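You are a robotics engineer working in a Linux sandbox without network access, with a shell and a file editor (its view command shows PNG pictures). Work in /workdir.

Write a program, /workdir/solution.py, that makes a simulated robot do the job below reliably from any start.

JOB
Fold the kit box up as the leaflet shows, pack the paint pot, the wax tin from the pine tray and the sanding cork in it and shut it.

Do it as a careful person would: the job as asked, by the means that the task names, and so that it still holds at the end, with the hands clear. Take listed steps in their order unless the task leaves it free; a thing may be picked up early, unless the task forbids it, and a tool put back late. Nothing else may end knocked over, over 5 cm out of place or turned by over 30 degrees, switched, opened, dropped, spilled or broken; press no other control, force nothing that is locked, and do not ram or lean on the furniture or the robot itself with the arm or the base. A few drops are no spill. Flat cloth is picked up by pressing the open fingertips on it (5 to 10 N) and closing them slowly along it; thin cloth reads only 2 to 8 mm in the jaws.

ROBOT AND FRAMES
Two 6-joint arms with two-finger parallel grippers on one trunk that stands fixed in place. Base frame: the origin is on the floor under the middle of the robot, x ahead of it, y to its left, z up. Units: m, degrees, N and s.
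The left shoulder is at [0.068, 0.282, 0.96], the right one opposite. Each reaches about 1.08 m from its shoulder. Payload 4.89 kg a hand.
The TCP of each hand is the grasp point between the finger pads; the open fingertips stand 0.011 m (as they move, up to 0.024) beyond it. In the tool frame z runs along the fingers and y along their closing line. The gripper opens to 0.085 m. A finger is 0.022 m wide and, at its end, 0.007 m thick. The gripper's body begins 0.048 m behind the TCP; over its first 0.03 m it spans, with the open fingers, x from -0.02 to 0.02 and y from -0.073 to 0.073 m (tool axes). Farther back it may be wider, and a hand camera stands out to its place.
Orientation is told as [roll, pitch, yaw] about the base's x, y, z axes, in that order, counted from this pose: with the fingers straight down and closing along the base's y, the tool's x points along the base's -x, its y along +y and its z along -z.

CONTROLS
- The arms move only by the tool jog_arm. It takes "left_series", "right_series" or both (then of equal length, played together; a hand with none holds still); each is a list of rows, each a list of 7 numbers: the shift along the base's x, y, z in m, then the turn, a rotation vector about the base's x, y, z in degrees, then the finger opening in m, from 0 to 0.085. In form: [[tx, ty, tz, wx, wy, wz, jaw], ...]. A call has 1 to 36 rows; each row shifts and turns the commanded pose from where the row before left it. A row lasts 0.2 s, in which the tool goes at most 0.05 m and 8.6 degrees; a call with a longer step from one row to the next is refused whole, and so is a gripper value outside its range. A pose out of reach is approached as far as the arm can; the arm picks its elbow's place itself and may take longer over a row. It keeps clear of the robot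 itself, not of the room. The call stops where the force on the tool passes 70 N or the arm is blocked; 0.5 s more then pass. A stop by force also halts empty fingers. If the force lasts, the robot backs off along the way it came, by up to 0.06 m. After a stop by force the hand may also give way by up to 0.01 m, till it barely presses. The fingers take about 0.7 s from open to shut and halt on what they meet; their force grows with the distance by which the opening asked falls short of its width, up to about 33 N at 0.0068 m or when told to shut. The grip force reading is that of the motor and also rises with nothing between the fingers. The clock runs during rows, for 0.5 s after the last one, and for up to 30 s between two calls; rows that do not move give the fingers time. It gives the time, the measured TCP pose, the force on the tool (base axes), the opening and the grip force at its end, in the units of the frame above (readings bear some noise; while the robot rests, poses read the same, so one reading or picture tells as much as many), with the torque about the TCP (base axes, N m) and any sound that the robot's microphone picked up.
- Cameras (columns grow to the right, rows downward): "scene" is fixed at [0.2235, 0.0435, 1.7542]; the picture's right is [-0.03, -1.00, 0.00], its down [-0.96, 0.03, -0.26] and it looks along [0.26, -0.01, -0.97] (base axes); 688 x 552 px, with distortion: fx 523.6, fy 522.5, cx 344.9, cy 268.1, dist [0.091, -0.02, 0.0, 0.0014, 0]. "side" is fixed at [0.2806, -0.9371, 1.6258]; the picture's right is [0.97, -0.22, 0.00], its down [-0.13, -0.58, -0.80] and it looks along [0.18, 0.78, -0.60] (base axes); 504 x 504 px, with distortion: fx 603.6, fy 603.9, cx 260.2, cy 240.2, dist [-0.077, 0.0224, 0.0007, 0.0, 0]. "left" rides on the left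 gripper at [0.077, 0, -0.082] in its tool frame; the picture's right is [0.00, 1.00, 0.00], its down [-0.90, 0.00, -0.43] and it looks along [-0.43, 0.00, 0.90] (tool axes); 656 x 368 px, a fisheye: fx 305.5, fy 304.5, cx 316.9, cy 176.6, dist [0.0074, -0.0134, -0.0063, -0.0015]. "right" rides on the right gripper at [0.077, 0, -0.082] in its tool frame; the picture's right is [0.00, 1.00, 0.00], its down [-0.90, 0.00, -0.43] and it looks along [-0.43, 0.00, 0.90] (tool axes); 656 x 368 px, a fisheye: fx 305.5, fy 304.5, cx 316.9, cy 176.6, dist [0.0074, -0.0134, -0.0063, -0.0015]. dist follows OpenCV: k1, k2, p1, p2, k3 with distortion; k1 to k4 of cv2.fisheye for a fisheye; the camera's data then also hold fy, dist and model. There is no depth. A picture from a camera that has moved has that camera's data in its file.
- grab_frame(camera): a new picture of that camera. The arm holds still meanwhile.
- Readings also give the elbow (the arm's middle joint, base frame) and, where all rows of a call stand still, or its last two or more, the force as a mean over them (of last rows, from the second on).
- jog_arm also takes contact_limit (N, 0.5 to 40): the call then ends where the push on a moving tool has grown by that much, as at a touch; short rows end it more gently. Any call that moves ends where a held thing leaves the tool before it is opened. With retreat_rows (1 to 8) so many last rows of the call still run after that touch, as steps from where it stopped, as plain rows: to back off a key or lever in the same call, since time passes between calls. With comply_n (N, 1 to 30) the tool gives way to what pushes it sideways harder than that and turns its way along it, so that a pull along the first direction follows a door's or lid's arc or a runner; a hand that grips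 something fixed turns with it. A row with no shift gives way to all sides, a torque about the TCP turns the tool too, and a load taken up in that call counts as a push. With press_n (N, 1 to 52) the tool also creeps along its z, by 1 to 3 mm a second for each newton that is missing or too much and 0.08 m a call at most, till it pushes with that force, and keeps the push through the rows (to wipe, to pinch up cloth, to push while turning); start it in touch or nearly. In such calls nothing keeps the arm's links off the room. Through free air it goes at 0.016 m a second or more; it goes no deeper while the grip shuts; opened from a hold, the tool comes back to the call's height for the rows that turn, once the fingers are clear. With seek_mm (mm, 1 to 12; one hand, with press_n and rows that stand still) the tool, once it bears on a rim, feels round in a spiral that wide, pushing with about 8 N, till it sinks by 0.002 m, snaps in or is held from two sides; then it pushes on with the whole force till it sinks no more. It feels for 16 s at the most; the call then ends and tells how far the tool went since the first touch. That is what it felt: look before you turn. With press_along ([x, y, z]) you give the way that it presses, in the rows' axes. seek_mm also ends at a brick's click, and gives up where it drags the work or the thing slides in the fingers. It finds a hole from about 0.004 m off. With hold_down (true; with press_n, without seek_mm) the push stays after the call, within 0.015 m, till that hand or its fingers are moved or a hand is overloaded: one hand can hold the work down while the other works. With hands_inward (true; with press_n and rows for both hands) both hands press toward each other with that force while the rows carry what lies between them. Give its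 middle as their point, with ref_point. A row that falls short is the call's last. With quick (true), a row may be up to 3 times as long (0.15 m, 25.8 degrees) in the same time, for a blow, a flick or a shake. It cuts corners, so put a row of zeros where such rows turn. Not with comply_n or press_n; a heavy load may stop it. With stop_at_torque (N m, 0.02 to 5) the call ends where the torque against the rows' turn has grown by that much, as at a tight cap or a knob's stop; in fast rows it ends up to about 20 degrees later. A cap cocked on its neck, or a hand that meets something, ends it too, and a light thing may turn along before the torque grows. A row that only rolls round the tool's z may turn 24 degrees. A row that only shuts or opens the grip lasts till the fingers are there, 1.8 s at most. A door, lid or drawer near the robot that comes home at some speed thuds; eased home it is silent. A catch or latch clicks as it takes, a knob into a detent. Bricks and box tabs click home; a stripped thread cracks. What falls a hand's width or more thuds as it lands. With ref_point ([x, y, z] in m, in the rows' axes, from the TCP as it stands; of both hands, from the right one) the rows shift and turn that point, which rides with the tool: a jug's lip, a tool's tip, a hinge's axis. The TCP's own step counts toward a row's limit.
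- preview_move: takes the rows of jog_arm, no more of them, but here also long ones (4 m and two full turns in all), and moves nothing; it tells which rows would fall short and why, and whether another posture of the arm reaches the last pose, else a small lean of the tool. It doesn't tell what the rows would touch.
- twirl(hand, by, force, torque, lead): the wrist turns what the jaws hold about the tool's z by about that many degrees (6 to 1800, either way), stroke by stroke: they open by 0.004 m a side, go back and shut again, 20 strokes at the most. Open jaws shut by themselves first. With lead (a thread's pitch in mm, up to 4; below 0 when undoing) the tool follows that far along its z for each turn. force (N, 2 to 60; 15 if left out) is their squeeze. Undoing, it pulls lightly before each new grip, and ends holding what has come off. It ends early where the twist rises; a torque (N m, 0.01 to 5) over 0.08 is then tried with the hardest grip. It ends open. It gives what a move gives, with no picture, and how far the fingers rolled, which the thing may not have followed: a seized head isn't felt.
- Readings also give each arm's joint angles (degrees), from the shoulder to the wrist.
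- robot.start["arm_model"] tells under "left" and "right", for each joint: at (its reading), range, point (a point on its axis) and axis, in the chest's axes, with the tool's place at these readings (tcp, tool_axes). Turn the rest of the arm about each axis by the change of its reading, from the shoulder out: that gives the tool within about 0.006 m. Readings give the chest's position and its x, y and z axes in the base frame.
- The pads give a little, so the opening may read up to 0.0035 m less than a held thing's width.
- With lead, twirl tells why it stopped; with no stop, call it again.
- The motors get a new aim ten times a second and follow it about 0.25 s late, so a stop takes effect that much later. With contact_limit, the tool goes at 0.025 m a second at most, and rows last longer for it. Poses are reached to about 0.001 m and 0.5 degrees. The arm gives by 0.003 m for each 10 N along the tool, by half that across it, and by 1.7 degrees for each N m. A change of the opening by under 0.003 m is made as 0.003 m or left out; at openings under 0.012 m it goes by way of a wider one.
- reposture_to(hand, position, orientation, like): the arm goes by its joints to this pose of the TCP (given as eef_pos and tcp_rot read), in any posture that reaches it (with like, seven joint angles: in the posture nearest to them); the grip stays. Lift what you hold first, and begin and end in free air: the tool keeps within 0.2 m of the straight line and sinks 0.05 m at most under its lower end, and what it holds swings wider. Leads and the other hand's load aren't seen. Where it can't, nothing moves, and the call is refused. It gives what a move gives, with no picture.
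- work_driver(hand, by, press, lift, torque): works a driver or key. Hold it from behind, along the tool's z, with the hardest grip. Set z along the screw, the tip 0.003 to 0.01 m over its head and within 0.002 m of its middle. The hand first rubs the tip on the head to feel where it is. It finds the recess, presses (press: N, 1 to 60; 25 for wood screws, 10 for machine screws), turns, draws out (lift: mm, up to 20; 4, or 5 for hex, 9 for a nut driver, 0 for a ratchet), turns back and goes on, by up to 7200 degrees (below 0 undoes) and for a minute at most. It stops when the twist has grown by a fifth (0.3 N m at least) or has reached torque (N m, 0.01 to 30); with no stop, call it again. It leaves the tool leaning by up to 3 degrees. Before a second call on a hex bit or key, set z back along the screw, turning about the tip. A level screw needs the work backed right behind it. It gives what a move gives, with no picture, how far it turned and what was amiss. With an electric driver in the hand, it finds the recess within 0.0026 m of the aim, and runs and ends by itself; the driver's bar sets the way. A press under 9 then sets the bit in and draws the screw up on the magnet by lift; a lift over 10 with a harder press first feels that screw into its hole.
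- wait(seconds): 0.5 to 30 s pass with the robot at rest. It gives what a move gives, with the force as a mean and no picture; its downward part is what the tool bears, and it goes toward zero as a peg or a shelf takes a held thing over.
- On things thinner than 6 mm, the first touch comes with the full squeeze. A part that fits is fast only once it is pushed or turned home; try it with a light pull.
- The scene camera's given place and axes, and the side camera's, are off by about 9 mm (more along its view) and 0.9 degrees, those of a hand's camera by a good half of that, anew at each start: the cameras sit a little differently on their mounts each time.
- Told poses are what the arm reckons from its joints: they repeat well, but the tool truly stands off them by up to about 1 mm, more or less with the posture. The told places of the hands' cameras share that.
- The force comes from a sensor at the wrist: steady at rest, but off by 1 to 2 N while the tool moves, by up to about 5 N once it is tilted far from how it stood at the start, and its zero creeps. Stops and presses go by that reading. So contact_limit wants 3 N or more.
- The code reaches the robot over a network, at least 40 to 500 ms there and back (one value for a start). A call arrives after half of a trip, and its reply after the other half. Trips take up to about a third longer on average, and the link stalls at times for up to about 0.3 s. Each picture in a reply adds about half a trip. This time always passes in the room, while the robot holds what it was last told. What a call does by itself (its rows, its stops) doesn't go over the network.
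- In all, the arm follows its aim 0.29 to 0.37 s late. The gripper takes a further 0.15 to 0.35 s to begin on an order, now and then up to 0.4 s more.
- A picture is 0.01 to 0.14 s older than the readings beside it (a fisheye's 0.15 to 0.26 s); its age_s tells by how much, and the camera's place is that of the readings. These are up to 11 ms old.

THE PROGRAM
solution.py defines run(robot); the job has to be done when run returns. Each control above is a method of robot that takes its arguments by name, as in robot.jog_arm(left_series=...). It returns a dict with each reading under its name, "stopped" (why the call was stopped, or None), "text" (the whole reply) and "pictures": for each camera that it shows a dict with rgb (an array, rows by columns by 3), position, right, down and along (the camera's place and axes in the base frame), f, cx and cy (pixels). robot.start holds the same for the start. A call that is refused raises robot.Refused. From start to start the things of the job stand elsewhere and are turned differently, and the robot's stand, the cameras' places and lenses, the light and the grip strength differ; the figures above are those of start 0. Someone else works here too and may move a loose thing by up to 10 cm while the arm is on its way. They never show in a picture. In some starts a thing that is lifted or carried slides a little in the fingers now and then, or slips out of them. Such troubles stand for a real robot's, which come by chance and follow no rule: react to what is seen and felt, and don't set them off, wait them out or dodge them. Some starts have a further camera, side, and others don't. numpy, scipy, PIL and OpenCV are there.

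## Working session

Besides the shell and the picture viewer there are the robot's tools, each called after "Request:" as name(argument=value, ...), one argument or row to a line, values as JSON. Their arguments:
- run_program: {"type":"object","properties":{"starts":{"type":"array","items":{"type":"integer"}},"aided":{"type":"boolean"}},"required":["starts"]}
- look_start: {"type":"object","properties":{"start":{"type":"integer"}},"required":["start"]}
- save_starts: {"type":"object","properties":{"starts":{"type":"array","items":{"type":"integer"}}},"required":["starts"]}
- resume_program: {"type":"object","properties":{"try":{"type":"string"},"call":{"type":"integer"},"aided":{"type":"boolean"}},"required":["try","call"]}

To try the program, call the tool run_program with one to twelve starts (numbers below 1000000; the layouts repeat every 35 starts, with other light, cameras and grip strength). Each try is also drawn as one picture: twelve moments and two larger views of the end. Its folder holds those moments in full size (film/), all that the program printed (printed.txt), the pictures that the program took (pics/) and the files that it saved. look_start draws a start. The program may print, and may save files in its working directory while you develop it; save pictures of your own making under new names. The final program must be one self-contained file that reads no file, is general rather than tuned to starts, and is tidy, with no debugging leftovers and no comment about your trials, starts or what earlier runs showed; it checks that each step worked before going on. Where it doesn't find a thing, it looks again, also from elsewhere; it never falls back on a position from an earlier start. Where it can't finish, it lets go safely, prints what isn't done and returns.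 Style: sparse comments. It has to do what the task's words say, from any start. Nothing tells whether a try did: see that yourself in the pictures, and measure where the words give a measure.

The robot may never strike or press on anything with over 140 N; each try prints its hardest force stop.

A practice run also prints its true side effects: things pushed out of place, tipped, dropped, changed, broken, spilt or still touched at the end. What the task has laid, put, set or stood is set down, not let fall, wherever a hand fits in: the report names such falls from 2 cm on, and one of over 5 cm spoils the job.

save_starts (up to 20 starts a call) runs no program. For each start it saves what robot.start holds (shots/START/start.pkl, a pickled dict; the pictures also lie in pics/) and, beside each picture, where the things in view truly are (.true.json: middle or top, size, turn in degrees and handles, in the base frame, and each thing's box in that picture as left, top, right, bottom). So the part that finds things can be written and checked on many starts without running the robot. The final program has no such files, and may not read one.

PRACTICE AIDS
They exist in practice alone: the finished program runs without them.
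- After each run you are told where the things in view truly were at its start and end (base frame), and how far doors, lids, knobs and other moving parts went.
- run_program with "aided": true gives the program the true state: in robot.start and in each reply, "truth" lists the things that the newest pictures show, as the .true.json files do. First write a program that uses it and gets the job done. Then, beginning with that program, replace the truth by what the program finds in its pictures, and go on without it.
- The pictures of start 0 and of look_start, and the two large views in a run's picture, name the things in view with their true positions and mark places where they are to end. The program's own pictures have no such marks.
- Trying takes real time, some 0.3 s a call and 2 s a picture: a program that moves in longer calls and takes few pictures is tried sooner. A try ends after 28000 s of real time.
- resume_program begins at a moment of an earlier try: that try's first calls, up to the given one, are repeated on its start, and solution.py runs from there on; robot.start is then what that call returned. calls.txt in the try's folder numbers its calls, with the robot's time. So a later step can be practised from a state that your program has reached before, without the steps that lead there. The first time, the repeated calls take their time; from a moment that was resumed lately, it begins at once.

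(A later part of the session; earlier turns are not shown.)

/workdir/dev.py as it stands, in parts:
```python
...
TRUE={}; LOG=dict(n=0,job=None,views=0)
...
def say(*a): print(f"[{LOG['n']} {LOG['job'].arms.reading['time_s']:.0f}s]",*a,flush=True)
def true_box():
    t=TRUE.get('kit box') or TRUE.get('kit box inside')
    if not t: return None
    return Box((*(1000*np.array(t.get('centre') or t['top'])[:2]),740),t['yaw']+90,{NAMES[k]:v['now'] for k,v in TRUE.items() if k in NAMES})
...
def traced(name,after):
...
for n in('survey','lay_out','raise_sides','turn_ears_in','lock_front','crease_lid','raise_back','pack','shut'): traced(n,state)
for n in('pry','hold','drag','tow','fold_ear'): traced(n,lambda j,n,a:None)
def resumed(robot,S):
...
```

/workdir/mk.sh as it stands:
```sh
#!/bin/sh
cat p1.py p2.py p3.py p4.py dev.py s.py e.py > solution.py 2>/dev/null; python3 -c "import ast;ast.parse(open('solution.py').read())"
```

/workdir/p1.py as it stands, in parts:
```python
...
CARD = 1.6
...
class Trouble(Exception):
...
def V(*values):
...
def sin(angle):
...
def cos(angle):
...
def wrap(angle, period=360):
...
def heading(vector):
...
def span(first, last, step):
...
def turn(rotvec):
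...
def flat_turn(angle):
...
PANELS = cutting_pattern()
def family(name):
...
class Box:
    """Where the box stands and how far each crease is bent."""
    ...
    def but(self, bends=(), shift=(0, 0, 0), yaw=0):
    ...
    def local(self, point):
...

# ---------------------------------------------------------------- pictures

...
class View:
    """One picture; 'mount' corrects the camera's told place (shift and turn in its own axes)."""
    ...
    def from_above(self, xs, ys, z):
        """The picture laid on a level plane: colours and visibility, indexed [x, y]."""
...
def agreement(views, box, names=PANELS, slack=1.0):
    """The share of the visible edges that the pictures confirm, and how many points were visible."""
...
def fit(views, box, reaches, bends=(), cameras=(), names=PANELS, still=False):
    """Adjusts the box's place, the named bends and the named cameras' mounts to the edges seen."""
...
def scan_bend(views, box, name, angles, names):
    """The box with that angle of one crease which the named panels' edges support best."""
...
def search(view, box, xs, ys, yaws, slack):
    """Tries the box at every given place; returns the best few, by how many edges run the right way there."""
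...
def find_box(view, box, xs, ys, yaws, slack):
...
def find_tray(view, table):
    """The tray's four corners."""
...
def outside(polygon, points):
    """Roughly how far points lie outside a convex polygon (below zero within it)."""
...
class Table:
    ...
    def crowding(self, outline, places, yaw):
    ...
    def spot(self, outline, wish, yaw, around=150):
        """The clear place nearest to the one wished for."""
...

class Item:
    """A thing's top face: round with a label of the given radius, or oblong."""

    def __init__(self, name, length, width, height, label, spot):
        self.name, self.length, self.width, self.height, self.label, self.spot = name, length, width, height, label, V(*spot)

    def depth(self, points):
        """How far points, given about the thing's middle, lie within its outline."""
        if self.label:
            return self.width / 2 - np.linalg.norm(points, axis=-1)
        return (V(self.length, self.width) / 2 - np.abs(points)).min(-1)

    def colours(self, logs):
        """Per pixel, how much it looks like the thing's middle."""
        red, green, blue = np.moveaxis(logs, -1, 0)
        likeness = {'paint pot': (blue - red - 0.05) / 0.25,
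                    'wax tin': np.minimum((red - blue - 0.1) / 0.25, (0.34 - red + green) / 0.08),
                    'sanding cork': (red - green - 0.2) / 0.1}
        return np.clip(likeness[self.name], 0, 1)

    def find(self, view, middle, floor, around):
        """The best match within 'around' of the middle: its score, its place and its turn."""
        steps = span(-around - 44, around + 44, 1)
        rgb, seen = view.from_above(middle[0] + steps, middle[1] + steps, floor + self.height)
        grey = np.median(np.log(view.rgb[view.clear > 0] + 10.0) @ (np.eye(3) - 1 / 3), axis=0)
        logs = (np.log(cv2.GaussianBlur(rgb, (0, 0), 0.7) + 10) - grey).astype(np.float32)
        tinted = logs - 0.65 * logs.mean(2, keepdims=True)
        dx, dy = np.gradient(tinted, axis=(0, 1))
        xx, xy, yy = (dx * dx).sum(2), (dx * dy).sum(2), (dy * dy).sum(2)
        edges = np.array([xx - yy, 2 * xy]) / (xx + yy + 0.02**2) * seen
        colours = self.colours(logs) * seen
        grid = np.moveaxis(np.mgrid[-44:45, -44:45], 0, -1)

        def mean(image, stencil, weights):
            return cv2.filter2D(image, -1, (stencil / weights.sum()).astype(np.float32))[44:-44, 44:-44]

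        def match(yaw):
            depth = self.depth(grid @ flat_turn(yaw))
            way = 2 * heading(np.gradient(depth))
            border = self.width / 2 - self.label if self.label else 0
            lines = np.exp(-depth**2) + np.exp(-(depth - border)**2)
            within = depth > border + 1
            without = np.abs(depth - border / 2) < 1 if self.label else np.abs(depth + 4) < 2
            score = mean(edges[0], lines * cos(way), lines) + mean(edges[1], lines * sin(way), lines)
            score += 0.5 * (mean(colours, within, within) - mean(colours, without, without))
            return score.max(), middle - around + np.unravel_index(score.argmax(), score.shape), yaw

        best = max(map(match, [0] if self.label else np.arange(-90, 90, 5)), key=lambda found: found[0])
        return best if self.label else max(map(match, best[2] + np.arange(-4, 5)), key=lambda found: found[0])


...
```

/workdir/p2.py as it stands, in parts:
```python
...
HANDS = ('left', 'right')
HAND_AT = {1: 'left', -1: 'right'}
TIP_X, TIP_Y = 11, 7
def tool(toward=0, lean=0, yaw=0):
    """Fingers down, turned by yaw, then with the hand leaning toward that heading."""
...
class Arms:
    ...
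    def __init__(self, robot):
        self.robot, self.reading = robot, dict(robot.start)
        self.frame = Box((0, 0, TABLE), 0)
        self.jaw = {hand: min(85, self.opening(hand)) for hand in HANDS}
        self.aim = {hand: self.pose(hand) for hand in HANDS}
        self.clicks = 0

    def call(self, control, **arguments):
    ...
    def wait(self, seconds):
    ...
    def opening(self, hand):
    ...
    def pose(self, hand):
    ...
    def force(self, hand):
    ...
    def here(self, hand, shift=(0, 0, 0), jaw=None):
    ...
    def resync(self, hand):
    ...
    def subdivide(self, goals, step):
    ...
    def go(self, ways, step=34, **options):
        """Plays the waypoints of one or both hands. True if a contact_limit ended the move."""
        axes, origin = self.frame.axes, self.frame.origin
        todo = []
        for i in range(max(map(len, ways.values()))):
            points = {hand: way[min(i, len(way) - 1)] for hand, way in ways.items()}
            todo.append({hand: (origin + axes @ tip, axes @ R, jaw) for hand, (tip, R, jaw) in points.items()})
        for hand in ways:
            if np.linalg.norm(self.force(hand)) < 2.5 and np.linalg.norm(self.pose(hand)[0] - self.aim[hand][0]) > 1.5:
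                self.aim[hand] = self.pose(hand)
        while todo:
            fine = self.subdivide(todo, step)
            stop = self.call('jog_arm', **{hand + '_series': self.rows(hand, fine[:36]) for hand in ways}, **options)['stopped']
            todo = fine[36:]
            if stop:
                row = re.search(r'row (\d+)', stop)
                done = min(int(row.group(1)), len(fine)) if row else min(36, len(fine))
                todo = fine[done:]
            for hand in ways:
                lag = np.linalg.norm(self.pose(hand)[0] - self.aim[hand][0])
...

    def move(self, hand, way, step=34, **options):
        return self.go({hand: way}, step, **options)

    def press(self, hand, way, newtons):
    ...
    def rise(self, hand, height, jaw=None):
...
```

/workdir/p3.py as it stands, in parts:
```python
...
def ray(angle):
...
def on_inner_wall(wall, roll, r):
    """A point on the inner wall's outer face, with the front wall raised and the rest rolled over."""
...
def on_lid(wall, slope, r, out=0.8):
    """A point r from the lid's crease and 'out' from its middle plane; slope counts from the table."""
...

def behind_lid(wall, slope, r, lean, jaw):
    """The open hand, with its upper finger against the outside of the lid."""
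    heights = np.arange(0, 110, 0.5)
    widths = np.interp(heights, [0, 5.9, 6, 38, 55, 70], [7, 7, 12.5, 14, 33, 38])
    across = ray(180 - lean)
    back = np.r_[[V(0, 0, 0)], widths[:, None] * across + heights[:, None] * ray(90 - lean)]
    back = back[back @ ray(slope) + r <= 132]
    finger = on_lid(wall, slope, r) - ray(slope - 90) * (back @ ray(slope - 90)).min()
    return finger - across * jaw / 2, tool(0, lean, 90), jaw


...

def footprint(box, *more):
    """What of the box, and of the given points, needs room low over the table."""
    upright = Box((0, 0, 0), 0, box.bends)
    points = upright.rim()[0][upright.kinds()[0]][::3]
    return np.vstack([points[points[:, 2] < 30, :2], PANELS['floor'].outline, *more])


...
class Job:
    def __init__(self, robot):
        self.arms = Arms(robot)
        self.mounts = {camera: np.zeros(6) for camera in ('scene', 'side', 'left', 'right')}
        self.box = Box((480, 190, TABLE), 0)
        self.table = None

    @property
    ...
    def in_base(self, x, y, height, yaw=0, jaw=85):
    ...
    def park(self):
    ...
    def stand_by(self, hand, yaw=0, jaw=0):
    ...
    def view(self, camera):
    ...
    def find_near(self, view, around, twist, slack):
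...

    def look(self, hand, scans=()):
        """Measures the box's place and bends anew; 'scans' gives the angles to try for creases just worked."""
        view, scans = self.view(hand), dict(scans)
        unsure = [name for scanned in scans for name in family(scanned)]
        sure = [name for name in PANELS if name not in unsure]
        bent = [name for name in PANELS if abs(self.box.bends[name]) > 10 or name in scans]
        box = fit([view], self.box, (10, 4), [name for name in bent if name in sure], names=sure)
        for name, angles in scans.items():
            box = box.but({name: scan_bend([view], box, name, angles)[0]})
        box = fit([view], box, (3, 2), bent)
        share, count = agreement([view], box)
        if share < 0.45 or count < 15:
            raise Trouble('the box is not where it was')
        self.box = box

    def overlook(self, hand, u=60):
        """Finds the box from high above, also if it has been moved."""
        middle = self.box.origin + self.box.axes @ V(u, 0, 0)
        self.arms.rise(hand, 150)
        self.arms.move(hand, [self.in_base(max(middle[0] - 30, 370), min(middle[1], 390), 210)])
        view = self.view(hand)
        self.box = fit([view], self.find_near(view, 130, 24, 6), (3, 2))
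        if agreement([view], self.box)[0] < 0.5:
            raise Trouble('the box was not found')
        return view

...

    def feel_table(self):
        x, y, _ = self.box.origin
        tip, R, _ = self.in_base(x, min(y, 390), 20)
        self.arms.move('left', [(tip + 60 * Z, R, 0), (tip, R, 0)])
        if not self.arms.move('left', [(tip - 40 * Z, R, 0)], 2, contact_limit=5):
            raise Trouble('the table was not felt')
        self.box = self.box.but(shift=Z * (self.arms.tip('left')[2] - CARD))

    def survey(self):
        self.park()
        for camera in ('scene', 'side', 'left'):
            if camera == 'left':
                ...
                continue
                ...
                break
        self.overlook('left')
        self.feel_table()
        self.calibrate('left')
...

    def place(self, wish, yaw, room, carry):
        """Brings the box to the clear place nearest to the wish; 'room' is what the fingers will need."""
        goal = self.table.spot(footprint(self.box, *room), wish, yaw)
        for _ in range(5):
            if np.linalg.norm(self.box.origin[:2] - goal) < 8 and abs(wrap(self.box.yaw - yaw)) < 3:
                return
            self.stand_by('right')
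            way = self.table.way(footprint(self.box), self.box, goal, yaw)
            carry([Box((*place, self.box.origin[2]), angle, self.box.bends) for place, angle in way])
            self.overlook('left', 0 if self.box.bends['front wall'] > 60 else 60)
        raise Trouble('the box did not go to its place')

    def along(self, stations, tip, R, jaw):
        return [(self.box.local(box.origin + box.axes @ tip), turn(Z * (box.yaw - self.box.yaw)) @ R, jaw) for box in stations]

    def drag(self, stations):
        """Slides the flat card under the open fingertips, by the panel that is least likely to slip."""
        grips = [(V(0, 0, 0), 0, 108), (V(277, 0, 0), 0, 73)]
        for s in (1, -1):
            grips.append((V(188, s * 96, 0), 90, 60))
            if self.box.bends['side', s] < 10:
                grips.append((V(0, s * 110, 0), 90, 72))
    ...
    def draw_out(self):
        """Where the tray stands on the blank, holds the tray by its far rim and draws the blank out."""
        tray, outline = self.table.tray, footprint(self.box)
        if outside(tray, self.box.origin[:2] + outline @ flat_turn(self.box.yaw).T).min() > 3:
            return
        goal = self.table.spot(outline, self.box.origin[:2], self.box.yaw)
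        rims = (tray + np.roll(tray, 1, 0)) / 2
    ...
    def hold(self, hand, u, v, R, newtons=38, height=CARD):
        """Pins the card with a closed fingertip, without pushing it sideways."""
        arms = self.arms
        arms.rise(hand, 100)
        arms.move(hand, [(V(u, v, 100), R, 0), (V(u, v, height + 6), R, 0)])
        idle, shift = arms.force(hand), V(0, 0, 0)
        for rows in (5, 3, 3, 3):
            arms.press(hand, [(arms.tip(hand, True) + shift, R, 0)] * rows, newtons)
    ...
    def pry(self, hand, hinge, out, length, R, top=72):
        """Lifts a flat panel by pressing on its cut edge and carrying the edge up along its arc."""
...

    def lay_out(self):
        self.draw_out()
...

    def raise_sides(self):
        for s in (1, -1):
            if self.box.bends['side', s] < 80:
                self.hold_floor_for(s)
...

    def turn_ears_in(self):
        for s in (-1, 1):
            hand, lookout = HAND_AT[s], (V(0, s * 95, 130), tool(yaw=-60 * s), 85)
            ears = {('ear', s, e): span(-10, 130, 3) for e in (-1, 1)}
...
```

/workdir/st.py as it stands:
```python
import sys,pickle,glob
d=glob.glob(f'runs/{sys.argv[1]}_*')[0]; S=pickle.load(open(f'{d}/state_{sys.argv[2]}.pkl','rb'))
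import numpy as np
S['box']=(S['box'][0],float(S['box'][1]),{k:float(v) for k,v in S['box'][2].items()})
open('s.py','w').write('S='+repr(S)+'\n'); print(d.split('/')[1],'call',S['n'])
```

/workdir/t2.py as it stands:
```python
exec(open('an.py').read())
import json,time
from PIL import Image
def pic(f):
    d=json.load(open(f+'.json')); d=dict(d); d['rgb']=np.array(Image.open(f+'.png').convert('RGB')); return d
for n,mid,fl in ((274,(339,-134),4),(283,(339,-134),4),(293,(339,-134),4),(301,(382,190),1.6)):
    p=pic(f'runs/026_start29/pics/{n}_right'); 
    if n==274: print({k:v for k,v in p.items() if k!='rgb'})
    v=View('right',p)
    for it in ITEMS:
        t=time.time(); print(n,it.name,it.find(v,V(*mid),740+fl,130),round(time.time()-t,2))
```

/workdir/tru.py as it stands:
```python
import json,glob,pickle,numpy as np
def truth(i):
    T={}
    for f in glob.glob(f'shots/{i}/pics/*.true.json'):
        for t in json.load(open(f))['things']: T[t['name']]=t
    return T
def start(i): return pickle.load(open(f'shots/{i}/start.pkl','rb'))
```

```bash
cd /workdir && python3 - <<'EOF'
s=open('p1.py').read()
a=s.index('class Item:'); 
s=s[:a]+'''class Item:
    """A thing's top face: oblong, or round with a rim of the given width about its label.

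    'tint' weighs red, green and blue so that the label, or the oblong, stands out from its border.
    """

    def __init__(self, name, length, width, height, rim, tint, spot):
        self.name, self.length, self.width, self.height, self.rim = name, length, width, height, rim
        self.tint, self.spot = V(*tint), V(*spot, 0)

    def depth(self, points):
        """How far points, given about the thing's middle, lie within its outline."""
        if self.rim:
            return self.width / 2 - np.linalg.norm(points, axis=-1)
        return (V(self.length, self.width) / 2 - np.abs(points)).min(-1)

    def find(self, view, middle, floor, around):
        """The best match within 'around' of the middle: its score, its place and its turn."""
        steps = span(-around - 44, around + 44, 1)
        rgb, seen = view.from_above(middle[0] + steps, middle[1] + steps, floor + self.height)
        logs = np.log(cv2.GaussianBlur(rgb, (0, 0), 0.7) + 10)
        dx, dy = np.gradient(logs - 0.65 * logs.mean(2, keepdims=True), axis=(0, 1))
        xx, xy, yy = (dx * dx).sum(2), (dx * dy).sum(2), (dy * dy).sum(2)
        edges = np.array([xx - yy, 2 * xy]) / (xx + yy + 0.015**2) * seen
        tint = logs @ self.tint
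        grid = np.moveaxis(np.mgrid[-44:45, -44:45], 0, -1)

        def mean(image, weights, signs=1):
            return cv2.filter2D(image, -1, weights * signs / weights.sum())[44:-44, 44:-44]

        def match(yaw):
            depth = self.depth(grid @ flat_turn(yaw))
            way = 2 * heading(np.gradient(depth))
            lines = np.exp(-depth**2) + np.exp(-(depth - self.rim)**2)
            border = np.abs(depth - self.rim / 2) < 1 if self.rim else np.abs(depth + 4) < 2
            contrast = np.clip(mean(tint, depth > self.rim + 1) - mean(tint, border), -1, 1)
            score = (mean(edges[0], lines, cos(way)) + mean(edges[1], lines, sin(way))) * (0.6 + 0.4 * contrast)
            return score.max(), middle - around + np.unravel_index(score.argmax(), score.shape), yaw

        best = max(map(match, [0] if self.rim else np.arange(-90, 90, 5)), key=lambda found: found[0])
        return best if self.rim else max(map(match, best[2] + np.arange(-4, 5)), key=lambda found: found[0])


ITEMS = [Item('paint pot', 46, 46, 25, 3, (-8, 0, 8), (-29, 31)),
         Item('wax tin', 52, 52, 20, 3.5, (7, 0, -7), (32, 29)),
         Item('sanding cork', 70, 45, 20, 0, (16, -16, 0), (0, -32))]
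'''
open('p1.py','w').write(s)
EOF
python3 t2.py | tail -12; cat > t3.py <<'EOF'
exec(open('an.py').read())
from tru import truth,start
rows=[]
for i in range(0,35):
    st=start(i); T=truth(i)
    v=View('scene',st['pictures']['scene']); out=[]
    mid=(1000*np.array(T['wax tin']['centre'][:2])).round()
    for it in ITEMS:
        c=1000*np.array(T[it.name]['centre']); s,p,y=it.find(v,mid,744,110)
        out+=[s,np.linalg.norm(p-c[:2])]
    rows.append(out+[wrap(y-T[it.name]['yaw'],180)])
rows=np.array(rows); 
for q in (0,10,50,90,100): print(q,np.percentile(rows,q,axis=0))
print([i for i in range(35) if rows[i,1::2].max()>38])
EOF
python3 t3.py
```

```text
274 paint pot (np.float64(0.8982203006744385), array([ 308., -204.]), 0) 0.04
274 wax tin (np.float64(0.7835854887962341), array([ 337., -138.]), 0) 0.04
274 sanding cork (np.float64(0.4625378652588549), array([ 346., -108.]), np.int64(-28)) 0.73
283 paint pot (np.float64(0.4224382094608179), array([ 336., -143.]), 0) 0.03
283 wax tin (np.float64(0.769544780254364), array([ 338., -135.]), 0) 0.03
283 sanding cork (np.float64(0.8010658621788025), array([372., -67.]), np.int64(-26)) 0.75
293 paint pot (np.float64(0.20463351673907676), array([ 308., -176.]), 0) 0.03
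293 wax tin (np.float64(0.2551262066830684), array([346., -51.]), 0) 0.03
293 sanding cork (np.float64(0.5969142913818359), array([371., -63.]), np.int64(-26)) 0.75
301 paint pot (np.float64(0.9371201395988464), array([357., 222.]), 0) 0.03
301 wax tin (np.float64(0.503318190574646), array([416., 218.]), 0) 0.04
301 sanding cork (np.float64(0.7621039748191833), array([380., 158.]), np.int64(-1)) 0.73
0 [  0.83   1.41   0.57   2.     0.33   1.41 -83.  ]
10 [ 0.88  3.13  0.71  4.12  0.61  3.86 -2.  ]
50 [ 0.96 13.04  0.78 13.15  0.69 14.32  0.  ]
90 [ 0.96 23.5   0.83 22.34  0.76 25.06  1.  ]
100 [ 0.97 29.15  0.87 29.12  0.79 74.15  2.  ]
[14]
```

```bash
cd /workdir && python3 - <<'EOF'
def sub(f,a,b):
    s=open(f).read(); assert s.count(a)==1,(f,s.count(a),a[:60]); open(f,'w').write(s.replace(a,b))
def cut(f,a,b,new):
    s=open(f).read(); i=s.index(a); j=s.index(b,i); open(f,'w').write(s[:i]+new+s[j:])
cut('p2.py','        while todo:\n','    def move(','''        behind = False
        while todo:
            fine = self.subdivide(todo, step)
            stop = self.call('jog_arm', **{hand + '_series': self.rows(hand, fine[:36]) for hand in ways}, **options)['stopped']
            row = re.search(r'row (\\d+)', stop or '')
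            done = min(int(row.group(1)) if row else 36, len(fine))
            lag = max(np.linalg.norm(self.pose(hand)[0] - self.aim[hand][0]) - np.linalg.norm(self.force(hand)) / 2 for hand in ways)
            todo = fine[done:]
            if stop or 'press_n' in options or lag > 6:
                for hand in ways:
                    self.resync(hand)
                    self.jaw[hand] = fine[done - 1][hand][2]
            if stop and 'contact_limit' in options and 'changed by' in stop:
                return True
            if stop and ('left the tool' not in stop or self.carrying):
                raise Trouble(stop)
            if lag > 6 and 'press_n' not in options:
                if behind and not stop:
                    raise Trouble(f'the hand fell short by {lag:.0f} mm')
                todo, behind = fine[done - 1:], not stop
        return False

''')
sub('p2.py',"        self.clicks = 0\n","        self.clicks, self.carrying = 0, False\n")
cut('p3.py','def behind_lid(','def footprint(','''def behind_lid(slope):
    """The closed hand against the outside of the lid, on the lid's way from open to shut."""
    slopes = (25, 50, 90, 105, 120, 137, 150, 182)
    wall = np.interp(slope, slopes, (25, 44, 80, 89, 89.5, 89.5, 89.5, 89.5))
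    r = np.interp(slope, slopes, (108, 110, 112, 112, 102, 82, 58, 56))
    lean = np.interp(slope, slopes, (30, 28, 25, 25, 25, 27, 40, 30))
    heights = np.arange(0, 110, 0.5)
    widths = np.interp(heights, [0, 5.9, 6, 38, 55, 70], [7, 7, 12.5, 14, 33, 38])
    skin = np.vstack([s * widths[:, None] * ray(180 - lean) + heights[:, None] * ray(90 - lean) for s in (1, -1)])
    skin = skin[skin @ ray(slope) + r <= 132]
    return on_lid(wall, slope, r) - ray(slope - 90) * (skin @ ray(slope - 90)).min(), tool(0, lean, 90), 0


def on_flap(slope, bend, lean):
    """The closed hand, with a corner of its tip on the outside of the lid's flap."""
    crease, R = on_lid(89.5, slope, 132.1, 0), tool(180, lean)
    r = min(37, (crease[2] - 61) / max(-sin(slope + bend), 0.1))
    return crease + r * ray(slope + bend) + 0.8 * ray(slope + bend - 90) + TIP_X * R[:, 0], R, 0


def rolling(wall, roll, r, lean, jaw=None, gap=0):
    """The open hand with one finger on the inner wall; without 'jaw', the other backs the front wall."""
    point = on_inner_wall(wall, roll, r)
    jaw = max(0, (point[0] + 71) / cos(lean)) if jaw is None else jaw
    return point - ray(lean) * (jaw / 2 + gap) - 30 * Y, tool(180, lean, 90), jaw


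def on_wing(wall, lid, jaw, back=0):
    R = tool(0, 35 - wall - lid)
    return on_lid(wall, wall + lid, 66, -27) - 81.3 * Y - R[:, 2] * back, R, jaw


''')
cut('p3.py','    def look(self','    def overlook(','''    def look(self, hand, scans=()):
        """Measures the box's place and bends anew; 'scans' gives the angles to try for creases just worked."""
        view, scans = self.view(hand), dict(scans)
        unsure = [name for scanned in scans for name in family(scanned)] + ['wall top'] * ('inner wall' in scans)
        sure = [name for name in PANELS if name not in unsure]
        box = fit([view], self.box, (10, 4), [name for name in sure if abs(self.box.bends[name]) > 10], names=sure)
        for name, angles in scans.items():
            later = [child for other in scans if other in family(name)[1:] for child in family(other) + ['wall top']]
            box = scan_bend([view], box, name, angles, [child for child in family(name) if child not in later])
        box = fit([view], box, (3, 2), [name for name in PANELS if abs(box.bends[name]) > 10 or name in scans])
        share, count = agreement([view], box)
        if share < 0.45 or count < 15:
            raise Trouble('the box is not where it was')
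        self.box = box
        return view

''')
cut('p3.py','    def overlook(','    def feel_table(','''    def overlook(self, hand):
        """Finds the box from high above, also if it has been moved."""
        middle = self.box.origin + self.box.axes @ V(60, 0, 0)
        self.arms.rise(hand, 210)
        self.arms.move(hand, [self.in_base(max(middle[0] - 30, 370), min(middle[1], 390), 230)])
        view = self.view(hand)
        self.box = fit([view], self.find_near(view, 130, 24, 6), (3, 2))
        if agreement([view], self.box)[0] < 0.5:
            raise Trouble('the box was not found')
        return view

    def locate(self):
        """Finds the box anywhere on the table."""
        self.park()
        for camera in ('scene', 'side', 'left'):
            if camera == 'left':
                self.arms.move('left', [self.in_base(450, 200, 330)])
            elif camera not in self.arms.robot.start['pictures']:
                continue
            view = self.view(camera)
            self.box = find_box(view, self.box, span(280, 700, 12), span(-50, 470, 12), np.arange(0, 360, 5), 10)
            if agreement([view], self.box, slack=1.5)[0] > 0.62:
                break
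        self.overlook('left')

    def calibrate(self, hand):
        """Learns how a hand's camera sits on its mount, from views of the flat blank."""
        self.mounts[hand] = np.zeros(6)
        views = [self.overlook(hand)]
        x, y, _ = self.box.origin + self.box.axes @ V(50, 0, 0)
        x, y = max(x, 400), np.clip(y + 50, 100, 290) if hand == 'left' else y - 70
        for dx, dy, yaw, height in ((0, 110, 0, 120), (0, 40, -80, 130), (60, 0, 0, 90), (0, -40, 80, 130), (0, -110, 0, 120)):
            self.arms.move(hand, [self.in_base(x + dx, y + dy, height, yaw)])
            views.append(self.view(hand))
        self.box = fit(views, self.box, (14, 7, 3, 1.5), cameras=(hand,))
        if min(agreement([view], self.box)[0] for view in views) < 0.6:
            raise Trouble(f"the {hand} camera's views of the blank do not agree")
        self.mounts[hand] = views[0].mount

''')
cut('p3.py','    def survey(',"        self.feel_table()",'''    def survey(self):
        self.locate()
''')
cut('p3.py','    def place(','    def along(','''    def place(self, wish, yaw, room, carry):
        """Brings the box to the clear place nearest to the wish; 'room' is what the fingers will need."""
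        outline = footprint(self.box, *room)
        for attempt in range(6):
            goal = self.table.spot(outline, wish, yaw)
            clear = self.table.crowding(outline, self.box.origin[None, :2], self.box.yaw)[0] < 10
            if np.linalg.norm(self.box.origin[:2] - goal) < (20 if clear else 6) and abs(wrap(self.box.yaw - yaw)) < 5:
                return
            self.park()
            if not attempt:
                tray = find_tray(self.view('scene'), self.box.origin[2])
                self.table.tray = self.table.tray if tray is None else tray
                self.overlook('left')
                continue
            if not self.draw_out():
                way = self.table.way(footprint(self.box), self.box, goal, yaw)
                carry([Box((*place, self.box.origin[2]), angle, self.box.bends) for place, angle in way])
            self.overlook('left')
        raise Trouble('the box did not go to its place')

''')
sub('p3.py','''.T).min() > 3:
            return
''','''.T).min() > 3 or self.box.bends['front wall'] > 20:
            return False
''')
sub('p3.py','''        self.stand_by('right')
        self.overlook('left')

    def tow''','''        self.stand_by('right')
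        return True

    def tow''')
sub('p3.py','''        arms = self.arms
        arms.rise(hand, 100)
''','''        arms = self.arms
        if np.linalg.norm(arms.tip(hand) - (u, v, height)) < 9 and arms.force(hand)[2] > newtons - 12:
            return
        arms.rise(hand, 100)
''')
cut('p3.py','    def lay_out(','    def raise_sides(','''    def place_for_walls(self):
        self.place((max(465, self.table.front + 225), 160), 0, [(-10, -175), (10, -175), (-205, -15)], self.drag)

    def lay_out(self):
        self.place_for_walls()
        self.park()
        self.calibrate('right')

''')
sub('p3.py','''    def raise_sides(self):
''','''    def raise_sides(self):
        self.place_for_walls()
''')
sub('p3.py','''    def turn_ears_in(self):
''','''    def turn_ears_in(self):
        self.place_for_walls()
''')
EOF
cat > p4.py <<'EOF'

    def measure_front(self):
        self.arms.rise('right', 125)
        self.arms.move('right', [(V(-125, -50, 130), tool(yaw=70), 85)])
        self.look('right', {'front wall': span(0, 96, 2), 'inner wall': span(0, 182, 2)})
        bends = self.box.bends
        return bends['front wall'], bends['wall top'] + bends['inner wall']

    def lift_front(self, roll):
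        """Pushes the inner wall's edge back with an upright finger, which takes the front wall along."""
        arms, R = self.arms, tool()
        stages = [(0, angle) for angle in span(min(roll - 10, 40), 50, 8)] + [(angle, 50 + min(angle, 15)) for angle in span(0, 88, 6)[1:]]
        tips = [on_inner_wall(wall, roll, 52.7) - 14 * Z if wall + roll < 90 else on_inner_wall(wall, roll, 38) for wall, roll in stages]
        tips = [tip - V(TIP_X, 15, 0) for tip in tips]
        first = tips[0] - 4 * X
        arms.move('right', [(tip, R, 0) for tip in [first * (1, 1, 0) + 125 * Z, first] + tips])
        arms.wait(2)
        arms.move('right', [(V(-110, -15, 115), R, 0), (V(-165, -15, 130), R, 0)])

    def roll_front(self, wall, roll):
        """Rolls the inner wall over into the box, and pinches it against the front wall."""
        arms = self.arms
        if roll < 85:
            tip, R, jaw = rolling(min(wall - 5, 40), min(roll - 10, 20), 40, 25, 85, 9)
            arms.move('right', [(tip + (-15, 0, 60), R, jaw), (tip, R, jaw)])
            stages = ((55, 25, 25), (70, 30, 25), (82, 35, 22), (88, 40, 18), (89, 50, 14), (89, 60, 10), (89, 75, 10))
            arms.move('right', [rolling(wall, roll, 40, lean, 85, 7) for wall, roll, lean in stages], 10)
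        else:
            R = tool(180, 25, 90)
            way = [(V(u, -30, z) + 42.5 * ray(25), R, 85) for u, z in ((-128, 100), (-128, 36), (-71, 42))]
            arms.move('right', way, 12)
        way = [rolling(89, 90, 42, 10, 65)]
        way += [rolling(89, roll, np.interp(roll, (130, 140), (42, 36)), np.interp(roll, (100, 150), (10, 0))) for roll in span(100, 168, 10)]
        arms.move('right', way + [(V(-66.8, -30, 22), tool(yaw=90), 8)], 5)

    def seat_tabs(self):
        """Presses the wall's top down while the pinch eases, so that the tabs go into their slots."""
        arms, R, pinch = self.arms, tool(90, 20, -90), V(-66.8, -30, 22)
        for depth in (48, 45, 45):
            arms.move('right', [(pinch, tool(yaw=90), 0)], 5)
            if not 4 < arms.opening('right') < 10:
                raise Trouble('the front wall is not in the fingers')
            if arms.tip('left')[0] > -55:
                arms.rise('left', 90)
                arms.move('left', [(V(20, 50, 100), tool(90, 20, -120), 0), (V(-66.8, 40, 85), R, 0)])
            arms.move('left', [(V(-66.8, 40, 65), R, 0)])
            arms.move('left', [(V(-66.8, 40, depth), R, 0)], 2)
            arms.move('right', [(pinch - 8 * Z, tool(yaw=90), 0)] * 2, 2)
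            arms.move('right', [(pinch - 8 * Z, tool(yaw=90), 15)] * 3)
            arms.move('left', [(V(-66.8, 40, 75), R, 0)])
            if arms.clicks >= 2:
                break
        arms.move('right', [(pinch - 8 * Z, tool(yaw=90), 26)] * 2)
        self.stand_by('left')

    def lock_front(self):
        if self.box.bends['front wall'] < 80:
            self.place_for_walls()
        self.stand_by('left')
        for _ in range(9):
            wall, roll = self.measure_front()
            if wall > 84 and self.arms.clicks:
                self.box = self.box.but({'front wall': 90, 'wall top': 90, 'inner wall': 90})
                return
            self.arms.clicks = 0
            self.hold('left', 35, 20, tool(90, 15, -155))
            if wall > 25:
                self.roll_front(wall, roll)
                self.seat_tabs()
            elif roll > 20:
                self.lift_front(roll)
            else:
                self.pry('right', V(-125, -15, 0), -X, 55, tool(), 78)
        raise Trouble('the tabs did not lock')

    def crease_lid(self):
        """Sets the creases of the flap and the wings while the table still backs the lid."""
        arms = self.arms
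        self.place((max(380, self.table.front + 90), 175), 0, [(330, -10), (205, -168), (205, 168)], self.tow)
        if self.box.bends['flap'] < 42:
            self.stand_by('right')
            self.hold('left', 150, 32, tool(90, 20, -90))
            self.crease('right', 'flap', V(254.7, -10, 0), X, 45.3, tool(), 42, 98, 0.5)
        for s in (-1, 1):
            if self.box.bends['wing', s] < 84:
                worker, holder = HAND_AT[s], HAND_AT[-s]
                for hand in HANDS:
                    arms.rise(hand, 110)
                arms.move(worker, [(V(205, s * 150, 115), tool(yaw=-90 * s), 0)])
                self.hold(holder, 195, -s * 35, tool(-90 * s, 15, 90 * s))
                self.crease(worker, ('wing', s), V(205, s * 80, 0), s * Y, 46, tool(yaw=-90 * s), 84, 148, 6)

    def raise_back(self):
        """Swings the back wall and the lid up by the folded wing."""
        arms = self.arms
        for hand in HANDS:
            arms.rise(hand, 130)
        for top in (88, 89, 89, None):
            arms.move('right', [(V(130, -150, 200), tool(yaw=60), 85)])
            self.look('right', {'back wall': span(0, 80, 2)})
            wall, lid = self.box.bends['back wall'], self.box.bends['lid']
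            if wall > 26:
                return self.stand_by('left')
            if not top:
                raise Trouble('the back wall does not stay up')
            self.hold('left', -25, 30, tool(90, 15, -90), 25)
            arms.move('right', [on_wing(wall, lid, 30, 90)])
            arms.move('right', [on_wing(wall, lid, 30)], 20)
            arms.move('right', [on_wing(wall, lid, 0)])
            if 0.7 < arms.opening('right') < 5:
                arms.move('right', [on_wing(angle, lid - angle / 20, 0) for angle in span(wall, top, 4)])
                arms.wait(5)
                wall, lid = 54, lid - 2.7
                arms.move('right', [on_wing(angle, lid + 2.7 - angle / 20, 0) for angle in span(top, wall, 4)])
            arms.move('right', [on_wing(wall, lid, 30)] * 3 + [on_wing(wall, lid, 30, 55)])
            arms.move('right', [arms.here('right', (0, -80, 20))])

    # ------------------------------------------------------------ packing

    def floor_at(self, place):
        """The height of what a thing at this place stands on."""
        return 4 if outside(self.table.tray, place) < 15 else CARD if self.in_box(place) else 0

    def in_box(self, place):
        return outside(PANELS['floor'].outline, self.box.local(V(*place, 0))[:2]) < -10

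    def spot_item(self, item, view, near, around):
        _, place, _ = item.find(view, near, self.box.origin[2] + self.floor_at(near), around)
        return item.find(view, place, self.box.origin[2] + self.floor_at(place), 10)

    def search_item(self, item):
        """Looks for a thing where it was last seen, then over the tray, the box and the table."""
        tray = self.table.tray
        along = heading(max(tray[1] - tray[0], tray[2] - tray[1], key=np.linalg.norm))
        stations = [(self.places.get(item, tray.mean(0)), wrap(along + 90, 180)), (tray.mean(0), wrap(along, 180)), (self.box.origin[:2], 0)]
        stations += [(V(self.table.front + x, y), 0) for y in (30, -170) for x in (110, 310)]
        self.arms.rise('right', 130)
        for near, yaw in stations:
            self.arms.move('right', [self.in_base(*(near + flat_turn(yaw) @ V(-10, 0)), 170, yaw)])
            view = self.view('right')
            found = {other: self.spot_item(other, view, near, 170) for other in ITEMS}
            self.places.update({other: place for other, (score, place, _) in found.items() if score > 0.5})
            if found[item][0] > 0.5:
                return found[item][1:]
        raise Trouble(f'the {item.name} was not found')

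    def grasp_yaw(self, item, place, yaw):
        """The hand's turn that leaves the fingers most room."""
        if not item.rim:
            return wrap(yaw, 180)
        others = np.array([at for other, at in self.places.items() if other is not item] + [place + 500])

        def room(yaw):
            fingers = place + np.outer((1, -1), flat_turn(yaw)[:, 1]) * (item.width / 2 + 14)
            gap = np.linalg.norm(fingers[:, None] - others, axis=2).min()
            walls = -outside(PANELS['floor'].outline, self.box.local(np.c_[fingers, (0, 0)])[:, :2]).max()
            return min(gap, 62, walls + 40 if self.in_box(place) else 62) - 0.02 * abs(yaw)

        return max(np.arange(-90, 91, 5), key=room)

    def pick(self, item, place, yaw):
        """Takes the thing, after a last look from close above. True if it is in the fingers."""
        arms, wide = self.arms, item.width + 20
        for _ in range(4):
            arms.move('right', [self.in_base(*place, 80, self.grasp_yaw(item, place, yaw), 85)])
            score, seen, yaw = self.spot_item(item, self.view('right'), place, 60)
            if score < 0.5:
                return False
            place, moved = seen, np.linalg.norm(seen - place)
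            self.places[item] = place
            if moved < 10:
                break
        floor = self.floor_at(place)
        tip, R, _ = self.in_base(*place, floor + 9.5, self.grasp_yaw(item, place, yaw))
        arms.move('right', [(tip + (60 if self.in_box(place) else 24) * Z, R, wide)])
        if not arms.move('right', [(tip, R, wide)], 5, contact_limit=6):
            arms.move('right', [(tip, R, item.width - 8)])
            if -5 < arms.opening('right') - item.width < 3:
                return True
        arms.move('right', [arms.here('right', jaw=wide)] * 3)
        return False

    def set_down(self, item):
        arms = self.arms
        arms.move('right', [arms.here('right', -Z * (arms.tip('right')[2] - 5))], 4, contact_limit=4)
        arms.carrying = False
        arms.move('right', [arms.here('right', 0.6 * Z, item.width + 7)] * 3)
        arms.move('right', [arms.here('right', 85 * Z)], 25)

    def carry(self, item):
        """Carries the thing low, over the side wall and down to its spot."""
        arms, jaw = self.arms, item.width - 8
        start, R, _ = arms.here('right')
        beside = V(0, -140, 50)
        way = [(start + 38 * Z, R, jaw), (beside, tool(), jaw)] if start[1] < beside[1] else [(start + 70 * Z, R, jaw)]
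        arms.carrying = True
        try:
            for part in (way, [(way[-1][0] * (1, 1, 0) + 82 * Z, tool(), jaw), (item.spot + 82 * Z, tool(), jaw)]):
                arms.move('right', part, 25)
                if arms.opening('right') < item.width - 6:
                    raise Trouble(f'the {item.name} slipped out')
            self.look('right')
            arms.move('right', [(item.spot + 82 * Z, tool(), jaw), (item.spot + 34 * Z, tool(), jaw)], 15)
        finally:
            self.places[item] = arms.pose('right')[0][:2]
            arms.carrying = arms.opening('right') > item.width - 6
        self.set_down(item)

    def is_packed(self, item):
        """Whether the thing lies flat on the box's floor, clear of where the wings and the flap come down."""
        for u, yaw in ((10, 0), (-15, 40)):
            self.arms.move('right', [(V(u, 0, 140), tool(yaw=yaw), 85)])
            score, place, _ = item.find(self.look('right'), self.box.origin[:2], self.box.origin[2] + CARD, 70)
            if score > 0.45:
                self.places[item] = place
                return np.linalg.norm(self.box.local(V(*place, 0))[:2] - item.spot[:2]) < 14
        return False

    def pack(self):
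        self.stand_by('left')
        for item in ITEMS:
            for _ in range(6):
                if item in self.places and self.in_box(self.places[item]) and self.is_packed(item):
                    break
                if self.pick(item, *self.search_item(item)):
                    self.carry(item)
            else:
                raise Trouble(f'the {item.name} is not packed')

    # ------------------------------------------------------------ shutting

    def lid_slope(self):
        arms = self.arms
        arms.rise('left', 170)
        arms.move('left', [(V(-90, 0, 200), tool(), 85)])
        self.look('left', {'back wall': span(10, 92, 2)} if self.box.bends['back wall'] < 70 else {'lid': span(10, 96, 1.5)})
        return self.box.bends['back wall'] + self.box.bends['lid']

    def shut(self):
        """Pushes the lid over from behind while the other hand first steadies the box, then guides the flap in."""
        arms = self.arms
        if self.box.bends['back wall'] < 70:
            self.place((max(430, self.table.front + 110), 175), -90, [(u, v) for u in (150, 260) for v in (-30, 30)], self.tow)
        for attempt in range(4):
            slope = self.lid_slope()
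            if slope > 176:
                return self.park()
            tip, R, _ = behind_lid(min(slope - 6, 150))
            arms.rise('right', 200)
            if slope < 137:
                steady = tool(180, 30)
                arms.move('left', [(V(-90, 0, 120), steady, 70), (V(-67, 0, 64), steady, 70)])
                arms.press('left', [(V(-67, 0, 64), steady, 70)] * 5, 18)
                arms.move('right', [(V(tip[0] + 50, 0, 200), R, 0), (tip + (50, 0, 50), R, 0), (tip + 25 * X, R, 0)])
                arms.move('right', [behind_lid(angle) for angle in span(slope - 6, 137, 5)], 20)
                arms.move('left', [(V(-78, 0, 68), steady, 70), (V(-125, 0, 100), steady, 70)])
            else:
                arms.move('right', [(tip + (40, 0, 110), R, 0), (tip + (10, 0, 20), R, 0)])
            self.box = self.box.but({'back wall': 89, 'lid': 58})
            arms.move('left', [(V(-135, 0, 140), tool(), 0)])
            arms.move('right', [behind_lid(angle) for angle in span(min(max(slope - 6, 137), 150), 150, 3)], 8)
            tip, R, _ = on_flap(150, 40, 5)
            arms.move('left', [(tip + (-3, 0, 18), R, 0)])
            arms.move('left', [on_flap(150, bend, 5) for bend in span(40, 112, 6)], 6)
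            slopes = span(150, 168, 2)
            arms.go({'left': [on_flap(angle, np.interp(angle, (158, 168), (112, 104)), 5 + (angle - 150) / 2) for angle in slopes],
                     'right': [behind_lid(angle) for angle in slopes]}, 3)
            arms.move('left', [arms.here('left', (-35, 0, 10))], 8)
            arms.move('right', [behind_lid(angle) for angle in span(168, 182, 2)], 3)
            arms.wait(10)
            arms.move('right', [arms.here('right', (4, 0, 12))], 4)
            arms.move('right', [arms.here('right', (120, 0, 110))])
        raise Trouble('the lid does not stay shut')
EOF
python3 - <<'EOF'
s=open('p3.py').read()
s=s.replace("        self.table = None\n","        self.table, self.places = None, {}\n"); open('p3.py','w').write(s)
s=open('dev.py').read()
s=s.replace("for n in('pry','hold','drag','tow','fold_ear')","""traced('spot_item',lambda j,n,a:None)
def packed(j,n,a):
    it=a[0]; t=TRUE.get(it.name); say(n,it.name,j.places.get(it),'true',t and (1000*np.array(t['centre']),t.get('tilt')),'open',round(j.arms.opening('right'),1))
for n in('pick','is_packed'): traced(n,packed)
for n in('pry','hold','drag','tow','fold_ear','lift_front','roll_front','seat_tabs','carry')""")
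s=s.replace("    t=TRUE.get('kit box') or","    t=TRUE.get('kit box') or")
open('dev.py','w').write(s)
s=open('st.py').read().replace("glob.glob(f'runs/{sys.argv[1]}_*')","glob.glob(f'runs/{sys.argv[1]}*')"); open('st.py','w').write(s)
EOF
cat > e.py <<'EOF'
def run(robot):
    j=Job(robot); LOG['job']=j
    try:
        j.survey(); say(j.table.front); j.lay_out(); j.raise_sides(); j.turn_ears_in(); j.lock_front(); j.crease_lid(); j.raise_back(); j.pack(); j.shut()
    except Trouble as e: say('END',e); j.view('scene')
EOF
./mk.sh
```

```text
(no output)
```

Request:
run_program(
  starts=[16],
  aided=true,
)

```text
start 16: the program ran to its end; ended at 857 s after 397 calls; force stops 0; side effects: none; picture: runs/035_start16/film.png
truly, at the start (base frame, m): kit box middle [0.522, 0.166, 0.741], turned 9.0 degrees; paint pot middle [0.321, -0.173, 0.756], turned -79.0 degrees; kit box inside top [0.522, 0.167, 0.742], turned 9.0 degrees; wax tin middle [0.396, -0.159, 0.754], turned -79.0 degrees; sanding cork middle [0.472, -0.144, 0.754], turned -79.0 degrees; kit box back wall middle [0.508, 0.261, 0.741], turned to -0.0 degrees (shut 90.0, open 0.0); kit box right side middle [0.631, 0.183, 0.741], turned to -0.0 degrees (shut 90.0, open 0.0); kit box left side middle [0.414, 0.149, 0.741], turned to -0.0 degrees (shut 90.0, open 0.0); kit box front wall middle [0.537, 0.071, 0.741], turned to -0.0 degrees (shut 90.0, open 0.0); kit box right back ear middle [0.616, 0.277, 0.741], turned to 0.0 degrees (shut 90.0, open 0.0); kit box left back ear middle [0.399, 0.244, 0.741], turned to 0.0 degrees (shut 90.0, open 0.0); kit box wall top middle [0.541, 0.043, 0.741], turned to -0.0 degrees (shut 90.0, open 0.0); kit box right front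 ear middle [0.646, 0.088, 0.741], turned to -0.0 degrees (shut 90.0, open 0.0); kit box lid middle [0.493, 0.353, 0.741], turned to 0.0 degrees (shut 90.0, open 0.0); kit box left front ear middle [0.429, 0.054, 0.741], turned to -0.0 degrees (shut 90.0, open 0.0); kit box inner wall middle [0.546, 0.015, 0.741], turned to 0.0 degrees (shut 90.0, open 0.0)
truly, at the end (base frame, m): kit box middle [0.38, 0.175, 0.741], turned -91.0 degrees; paint pot middle [0.356, 0.201, 0.754], turned -79.0 degrees; kit box inside top [0.381, 0.175, 0.742], turned -91.0 degrees; wax tin middle [0.399, -0.177, 0.754], turned -80.0 degrees; sanding cork middle [0.472, -0.144, 0.754], turned -79.0 degrees; pine tray middle [0.398, -0.158, 0.746], turned -79.0 degrees; kit box right side middle [0.379, 0.091, 0.768], turned to 89.1 degrees (shut 90.0, open 0.0); kit box left side middle [0.381, 0.258, 0.768], turned to 89.1 degrees (shut 90.0, open 0.0); kit box left lid wing middle [0.54, 0.253, 0.827], turned to 90.2 degrees (shut 90.0, open 0.0); kit box right back ear middle [0.447, 0.118, 0.768], turned to 89.3 degrees (shut 90.0, open 0.0); kit box left back ear middle [0.448, 0.23, 0.768], turned to 89.1 degrees (shut 90.0, open 0.0); kit box right front ear middle [0.312, 0.121, 0.768], turned to 89.6 degrees (shut 90.0, open 0.0); kit box right lid wing middle [0.538, 0.091, 0.827], turned to 85.6 degrees (shut 90.0, open 0.0); kit box left front ear middle [0.313, 0.23, 0.768], turned to 89.6 degrees (shut 90.0, open 0.0); kit box wall top middle [0.312, 0.175, 0.794], turned to 85.9 degrees (shut 90.0, open 0.0); kit box lid middle [0.548, 0.173, 0.808], turned to -1.4 degrees (shut 90.0, open 0.0)
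truly, parts that move: kit box back wall turns from 90 (shut) to 0 (open) degrees: -0 at the start, -1 to 86.3 on the way, 35.3 at the end; kit box right side turns from 90 (shut) to 0 (open) degrees: -0 at the start, -0 to 144.1 on the way, 89.1 at the end; kit box left side turns from 90 (shut) to 0 (open) degrees: -0 at the start, -0 to 142.8 on the way, 89.1 at the end; kit box front wall turns from 90 (shut) to 0 (open) degrees: -0 at the start, -0 to 90.5 on the way, 89.5 at the end; kit box right back ear turns from 90 (shut) to 0 (open) degrees: 0 at the start, -13 to 155.8 on the way, 89.3 at the end; kit box left back ear turns from 90 (shut) to 0 (open) degrees: 0 at the start, -10.4 to 155.7 on the way, 89.1 at the end; kit box wall top turns from 90 (shut) to 0 (open) degrees: -0 at the start, -0 to 87.7 on the way, 85.9 at the end; kit box right front ear turns from 90 (shut) to 0 (open) degrees: -0 at the start, -13 to 155.7 on the way, 89.6 at the end
90)
[264 582s] lookr 380,174,0 err -0.9,-0.4,0.1 top=90(86) inner=90(93) eLb=92(89) eLf=94(90) sR=79(89) eRb=102(89) eRf=84(90)
[275 601s] lookr 380,175,-0 err -1.4,-0.5,-0.2 top=90(86) inner=90(93) flap=35(34) eLb=92(89) eLf=94(90) sR=79(89) eRb=102(89) eRf=84(90)
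[280 611s] lookr 380,174,-0 err -1.4,-1.0,-0.1 top=90(86) inner=90(93) flap=52(52) eLb=92(89) eLf=94(90) sR=79(89) eRb=102(89) eRf=84(90)
[292 630s] lookr 379,175,-0 err -0.7,0.0,-0.3 front=81(90) top=85(86) inner=96(93) sL=92(89) eLb=88(89) eLf=94(90) sR=89(89) eRb=91(89) eRf=77(90)
[302 647s] lookr 379,175,-0 err -0.6,-0.0,-0.3 front=82(90) top=79(86) inner=101(93) eLf=94(90) wR=35(36) eRf=78(90)
[307 666s] lookr 380,175,-0 err -0.0,-0.3,-0.3 front=81(90) top=81(86) inner=100(93) eLf=94(90) wR=85(86) eRf=79(90)
[318 684s] lookl 382,176,0 err 1.8,0.5,0.1 front=81(90) top=82(86) inner=99(93) sL=87(89) eLb=91(89) eLf=94(90) sR=94(89) eRb=88(89) eRf=79(90)
[329 702s] lookl 384,176,0 err 3.6,0.8,0.1 front=81(90) top=79(86) inner=104(93) flap=56(52) wL=30(36) eLb=93(89) eLf=95(90) sR=94(89) eRf=79(90)
[334 720s] lookl 385,175,-0 err 4.5,0.5,-0.0 front=79(90) top=77(86) inner=106(93) flap=56(52) wL=55(85) eLb=94(89) eLf=93(90) sR=95(89) eRb=91(89) eRf=79(90)
[339 738s] lookl 383,176,0 err 2.8,0.9,0.2 front=81(90) top=79(86) inner=102(93) wL=90(90) eLb=92(89) eLf=104(90) sR=94(89) eRf=79(90)
[339 738s] == crease_lid
[345 747s] lookr 378,174,-0 err -0.5,-0.9,-0.0 front=88(90) top=87(86) inner=93(93) flap=53(52) wL=87(90) eLb=92(89) eLf=119(90) sR=90(89) eRf=79(90)
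[360 786s] lookr 379,173,-0 err -1.3,-1.6,0.5 back=35(35) eLb=92(89) eLf=119(90) eRf=72(90)
[362 792s] == raise_back
[374 815s] pick paint pot [ 319.1 -173.4] true (array([ 321., -174.,  757.]), 0) open 45.6
[378 822s] lookr 382,171,-0 err 2.4,-4.5,0.7 front=85(90) top=98(86) sL=84(89) eLb=103(89) eLf=124(90) sR=94(89) eRf=72(90)
[385 834s] lookr 377,176,-0 err -2.7,0.9,0.6 front=90(90) top=98(86) back=32(35) sL=90(89) eLb=89(89) eLf=150(90) sR=88(89) wR=82(86) eRf=82(90)
[385 834s] is_packed paint pot [354.3 200.9] true (array([356., 201., 754.]), 0) open 84.7
[395 855s] pick wax tin [ 394.1 -158.4] true (array([ 396., -159.,  754.]), 0) open 51.7
[396 856s] TROUBLE in carry stopped in row 5 (right hand): the held thing left the tool; the commanded pose is now the measured one tips [ 30.3 227.4 169.6] [  13.  -285.2   51.1]
[396 856s] END stopped in row 5 (right hand): the held thing left the tool; the commanded pose is now the measured one
```

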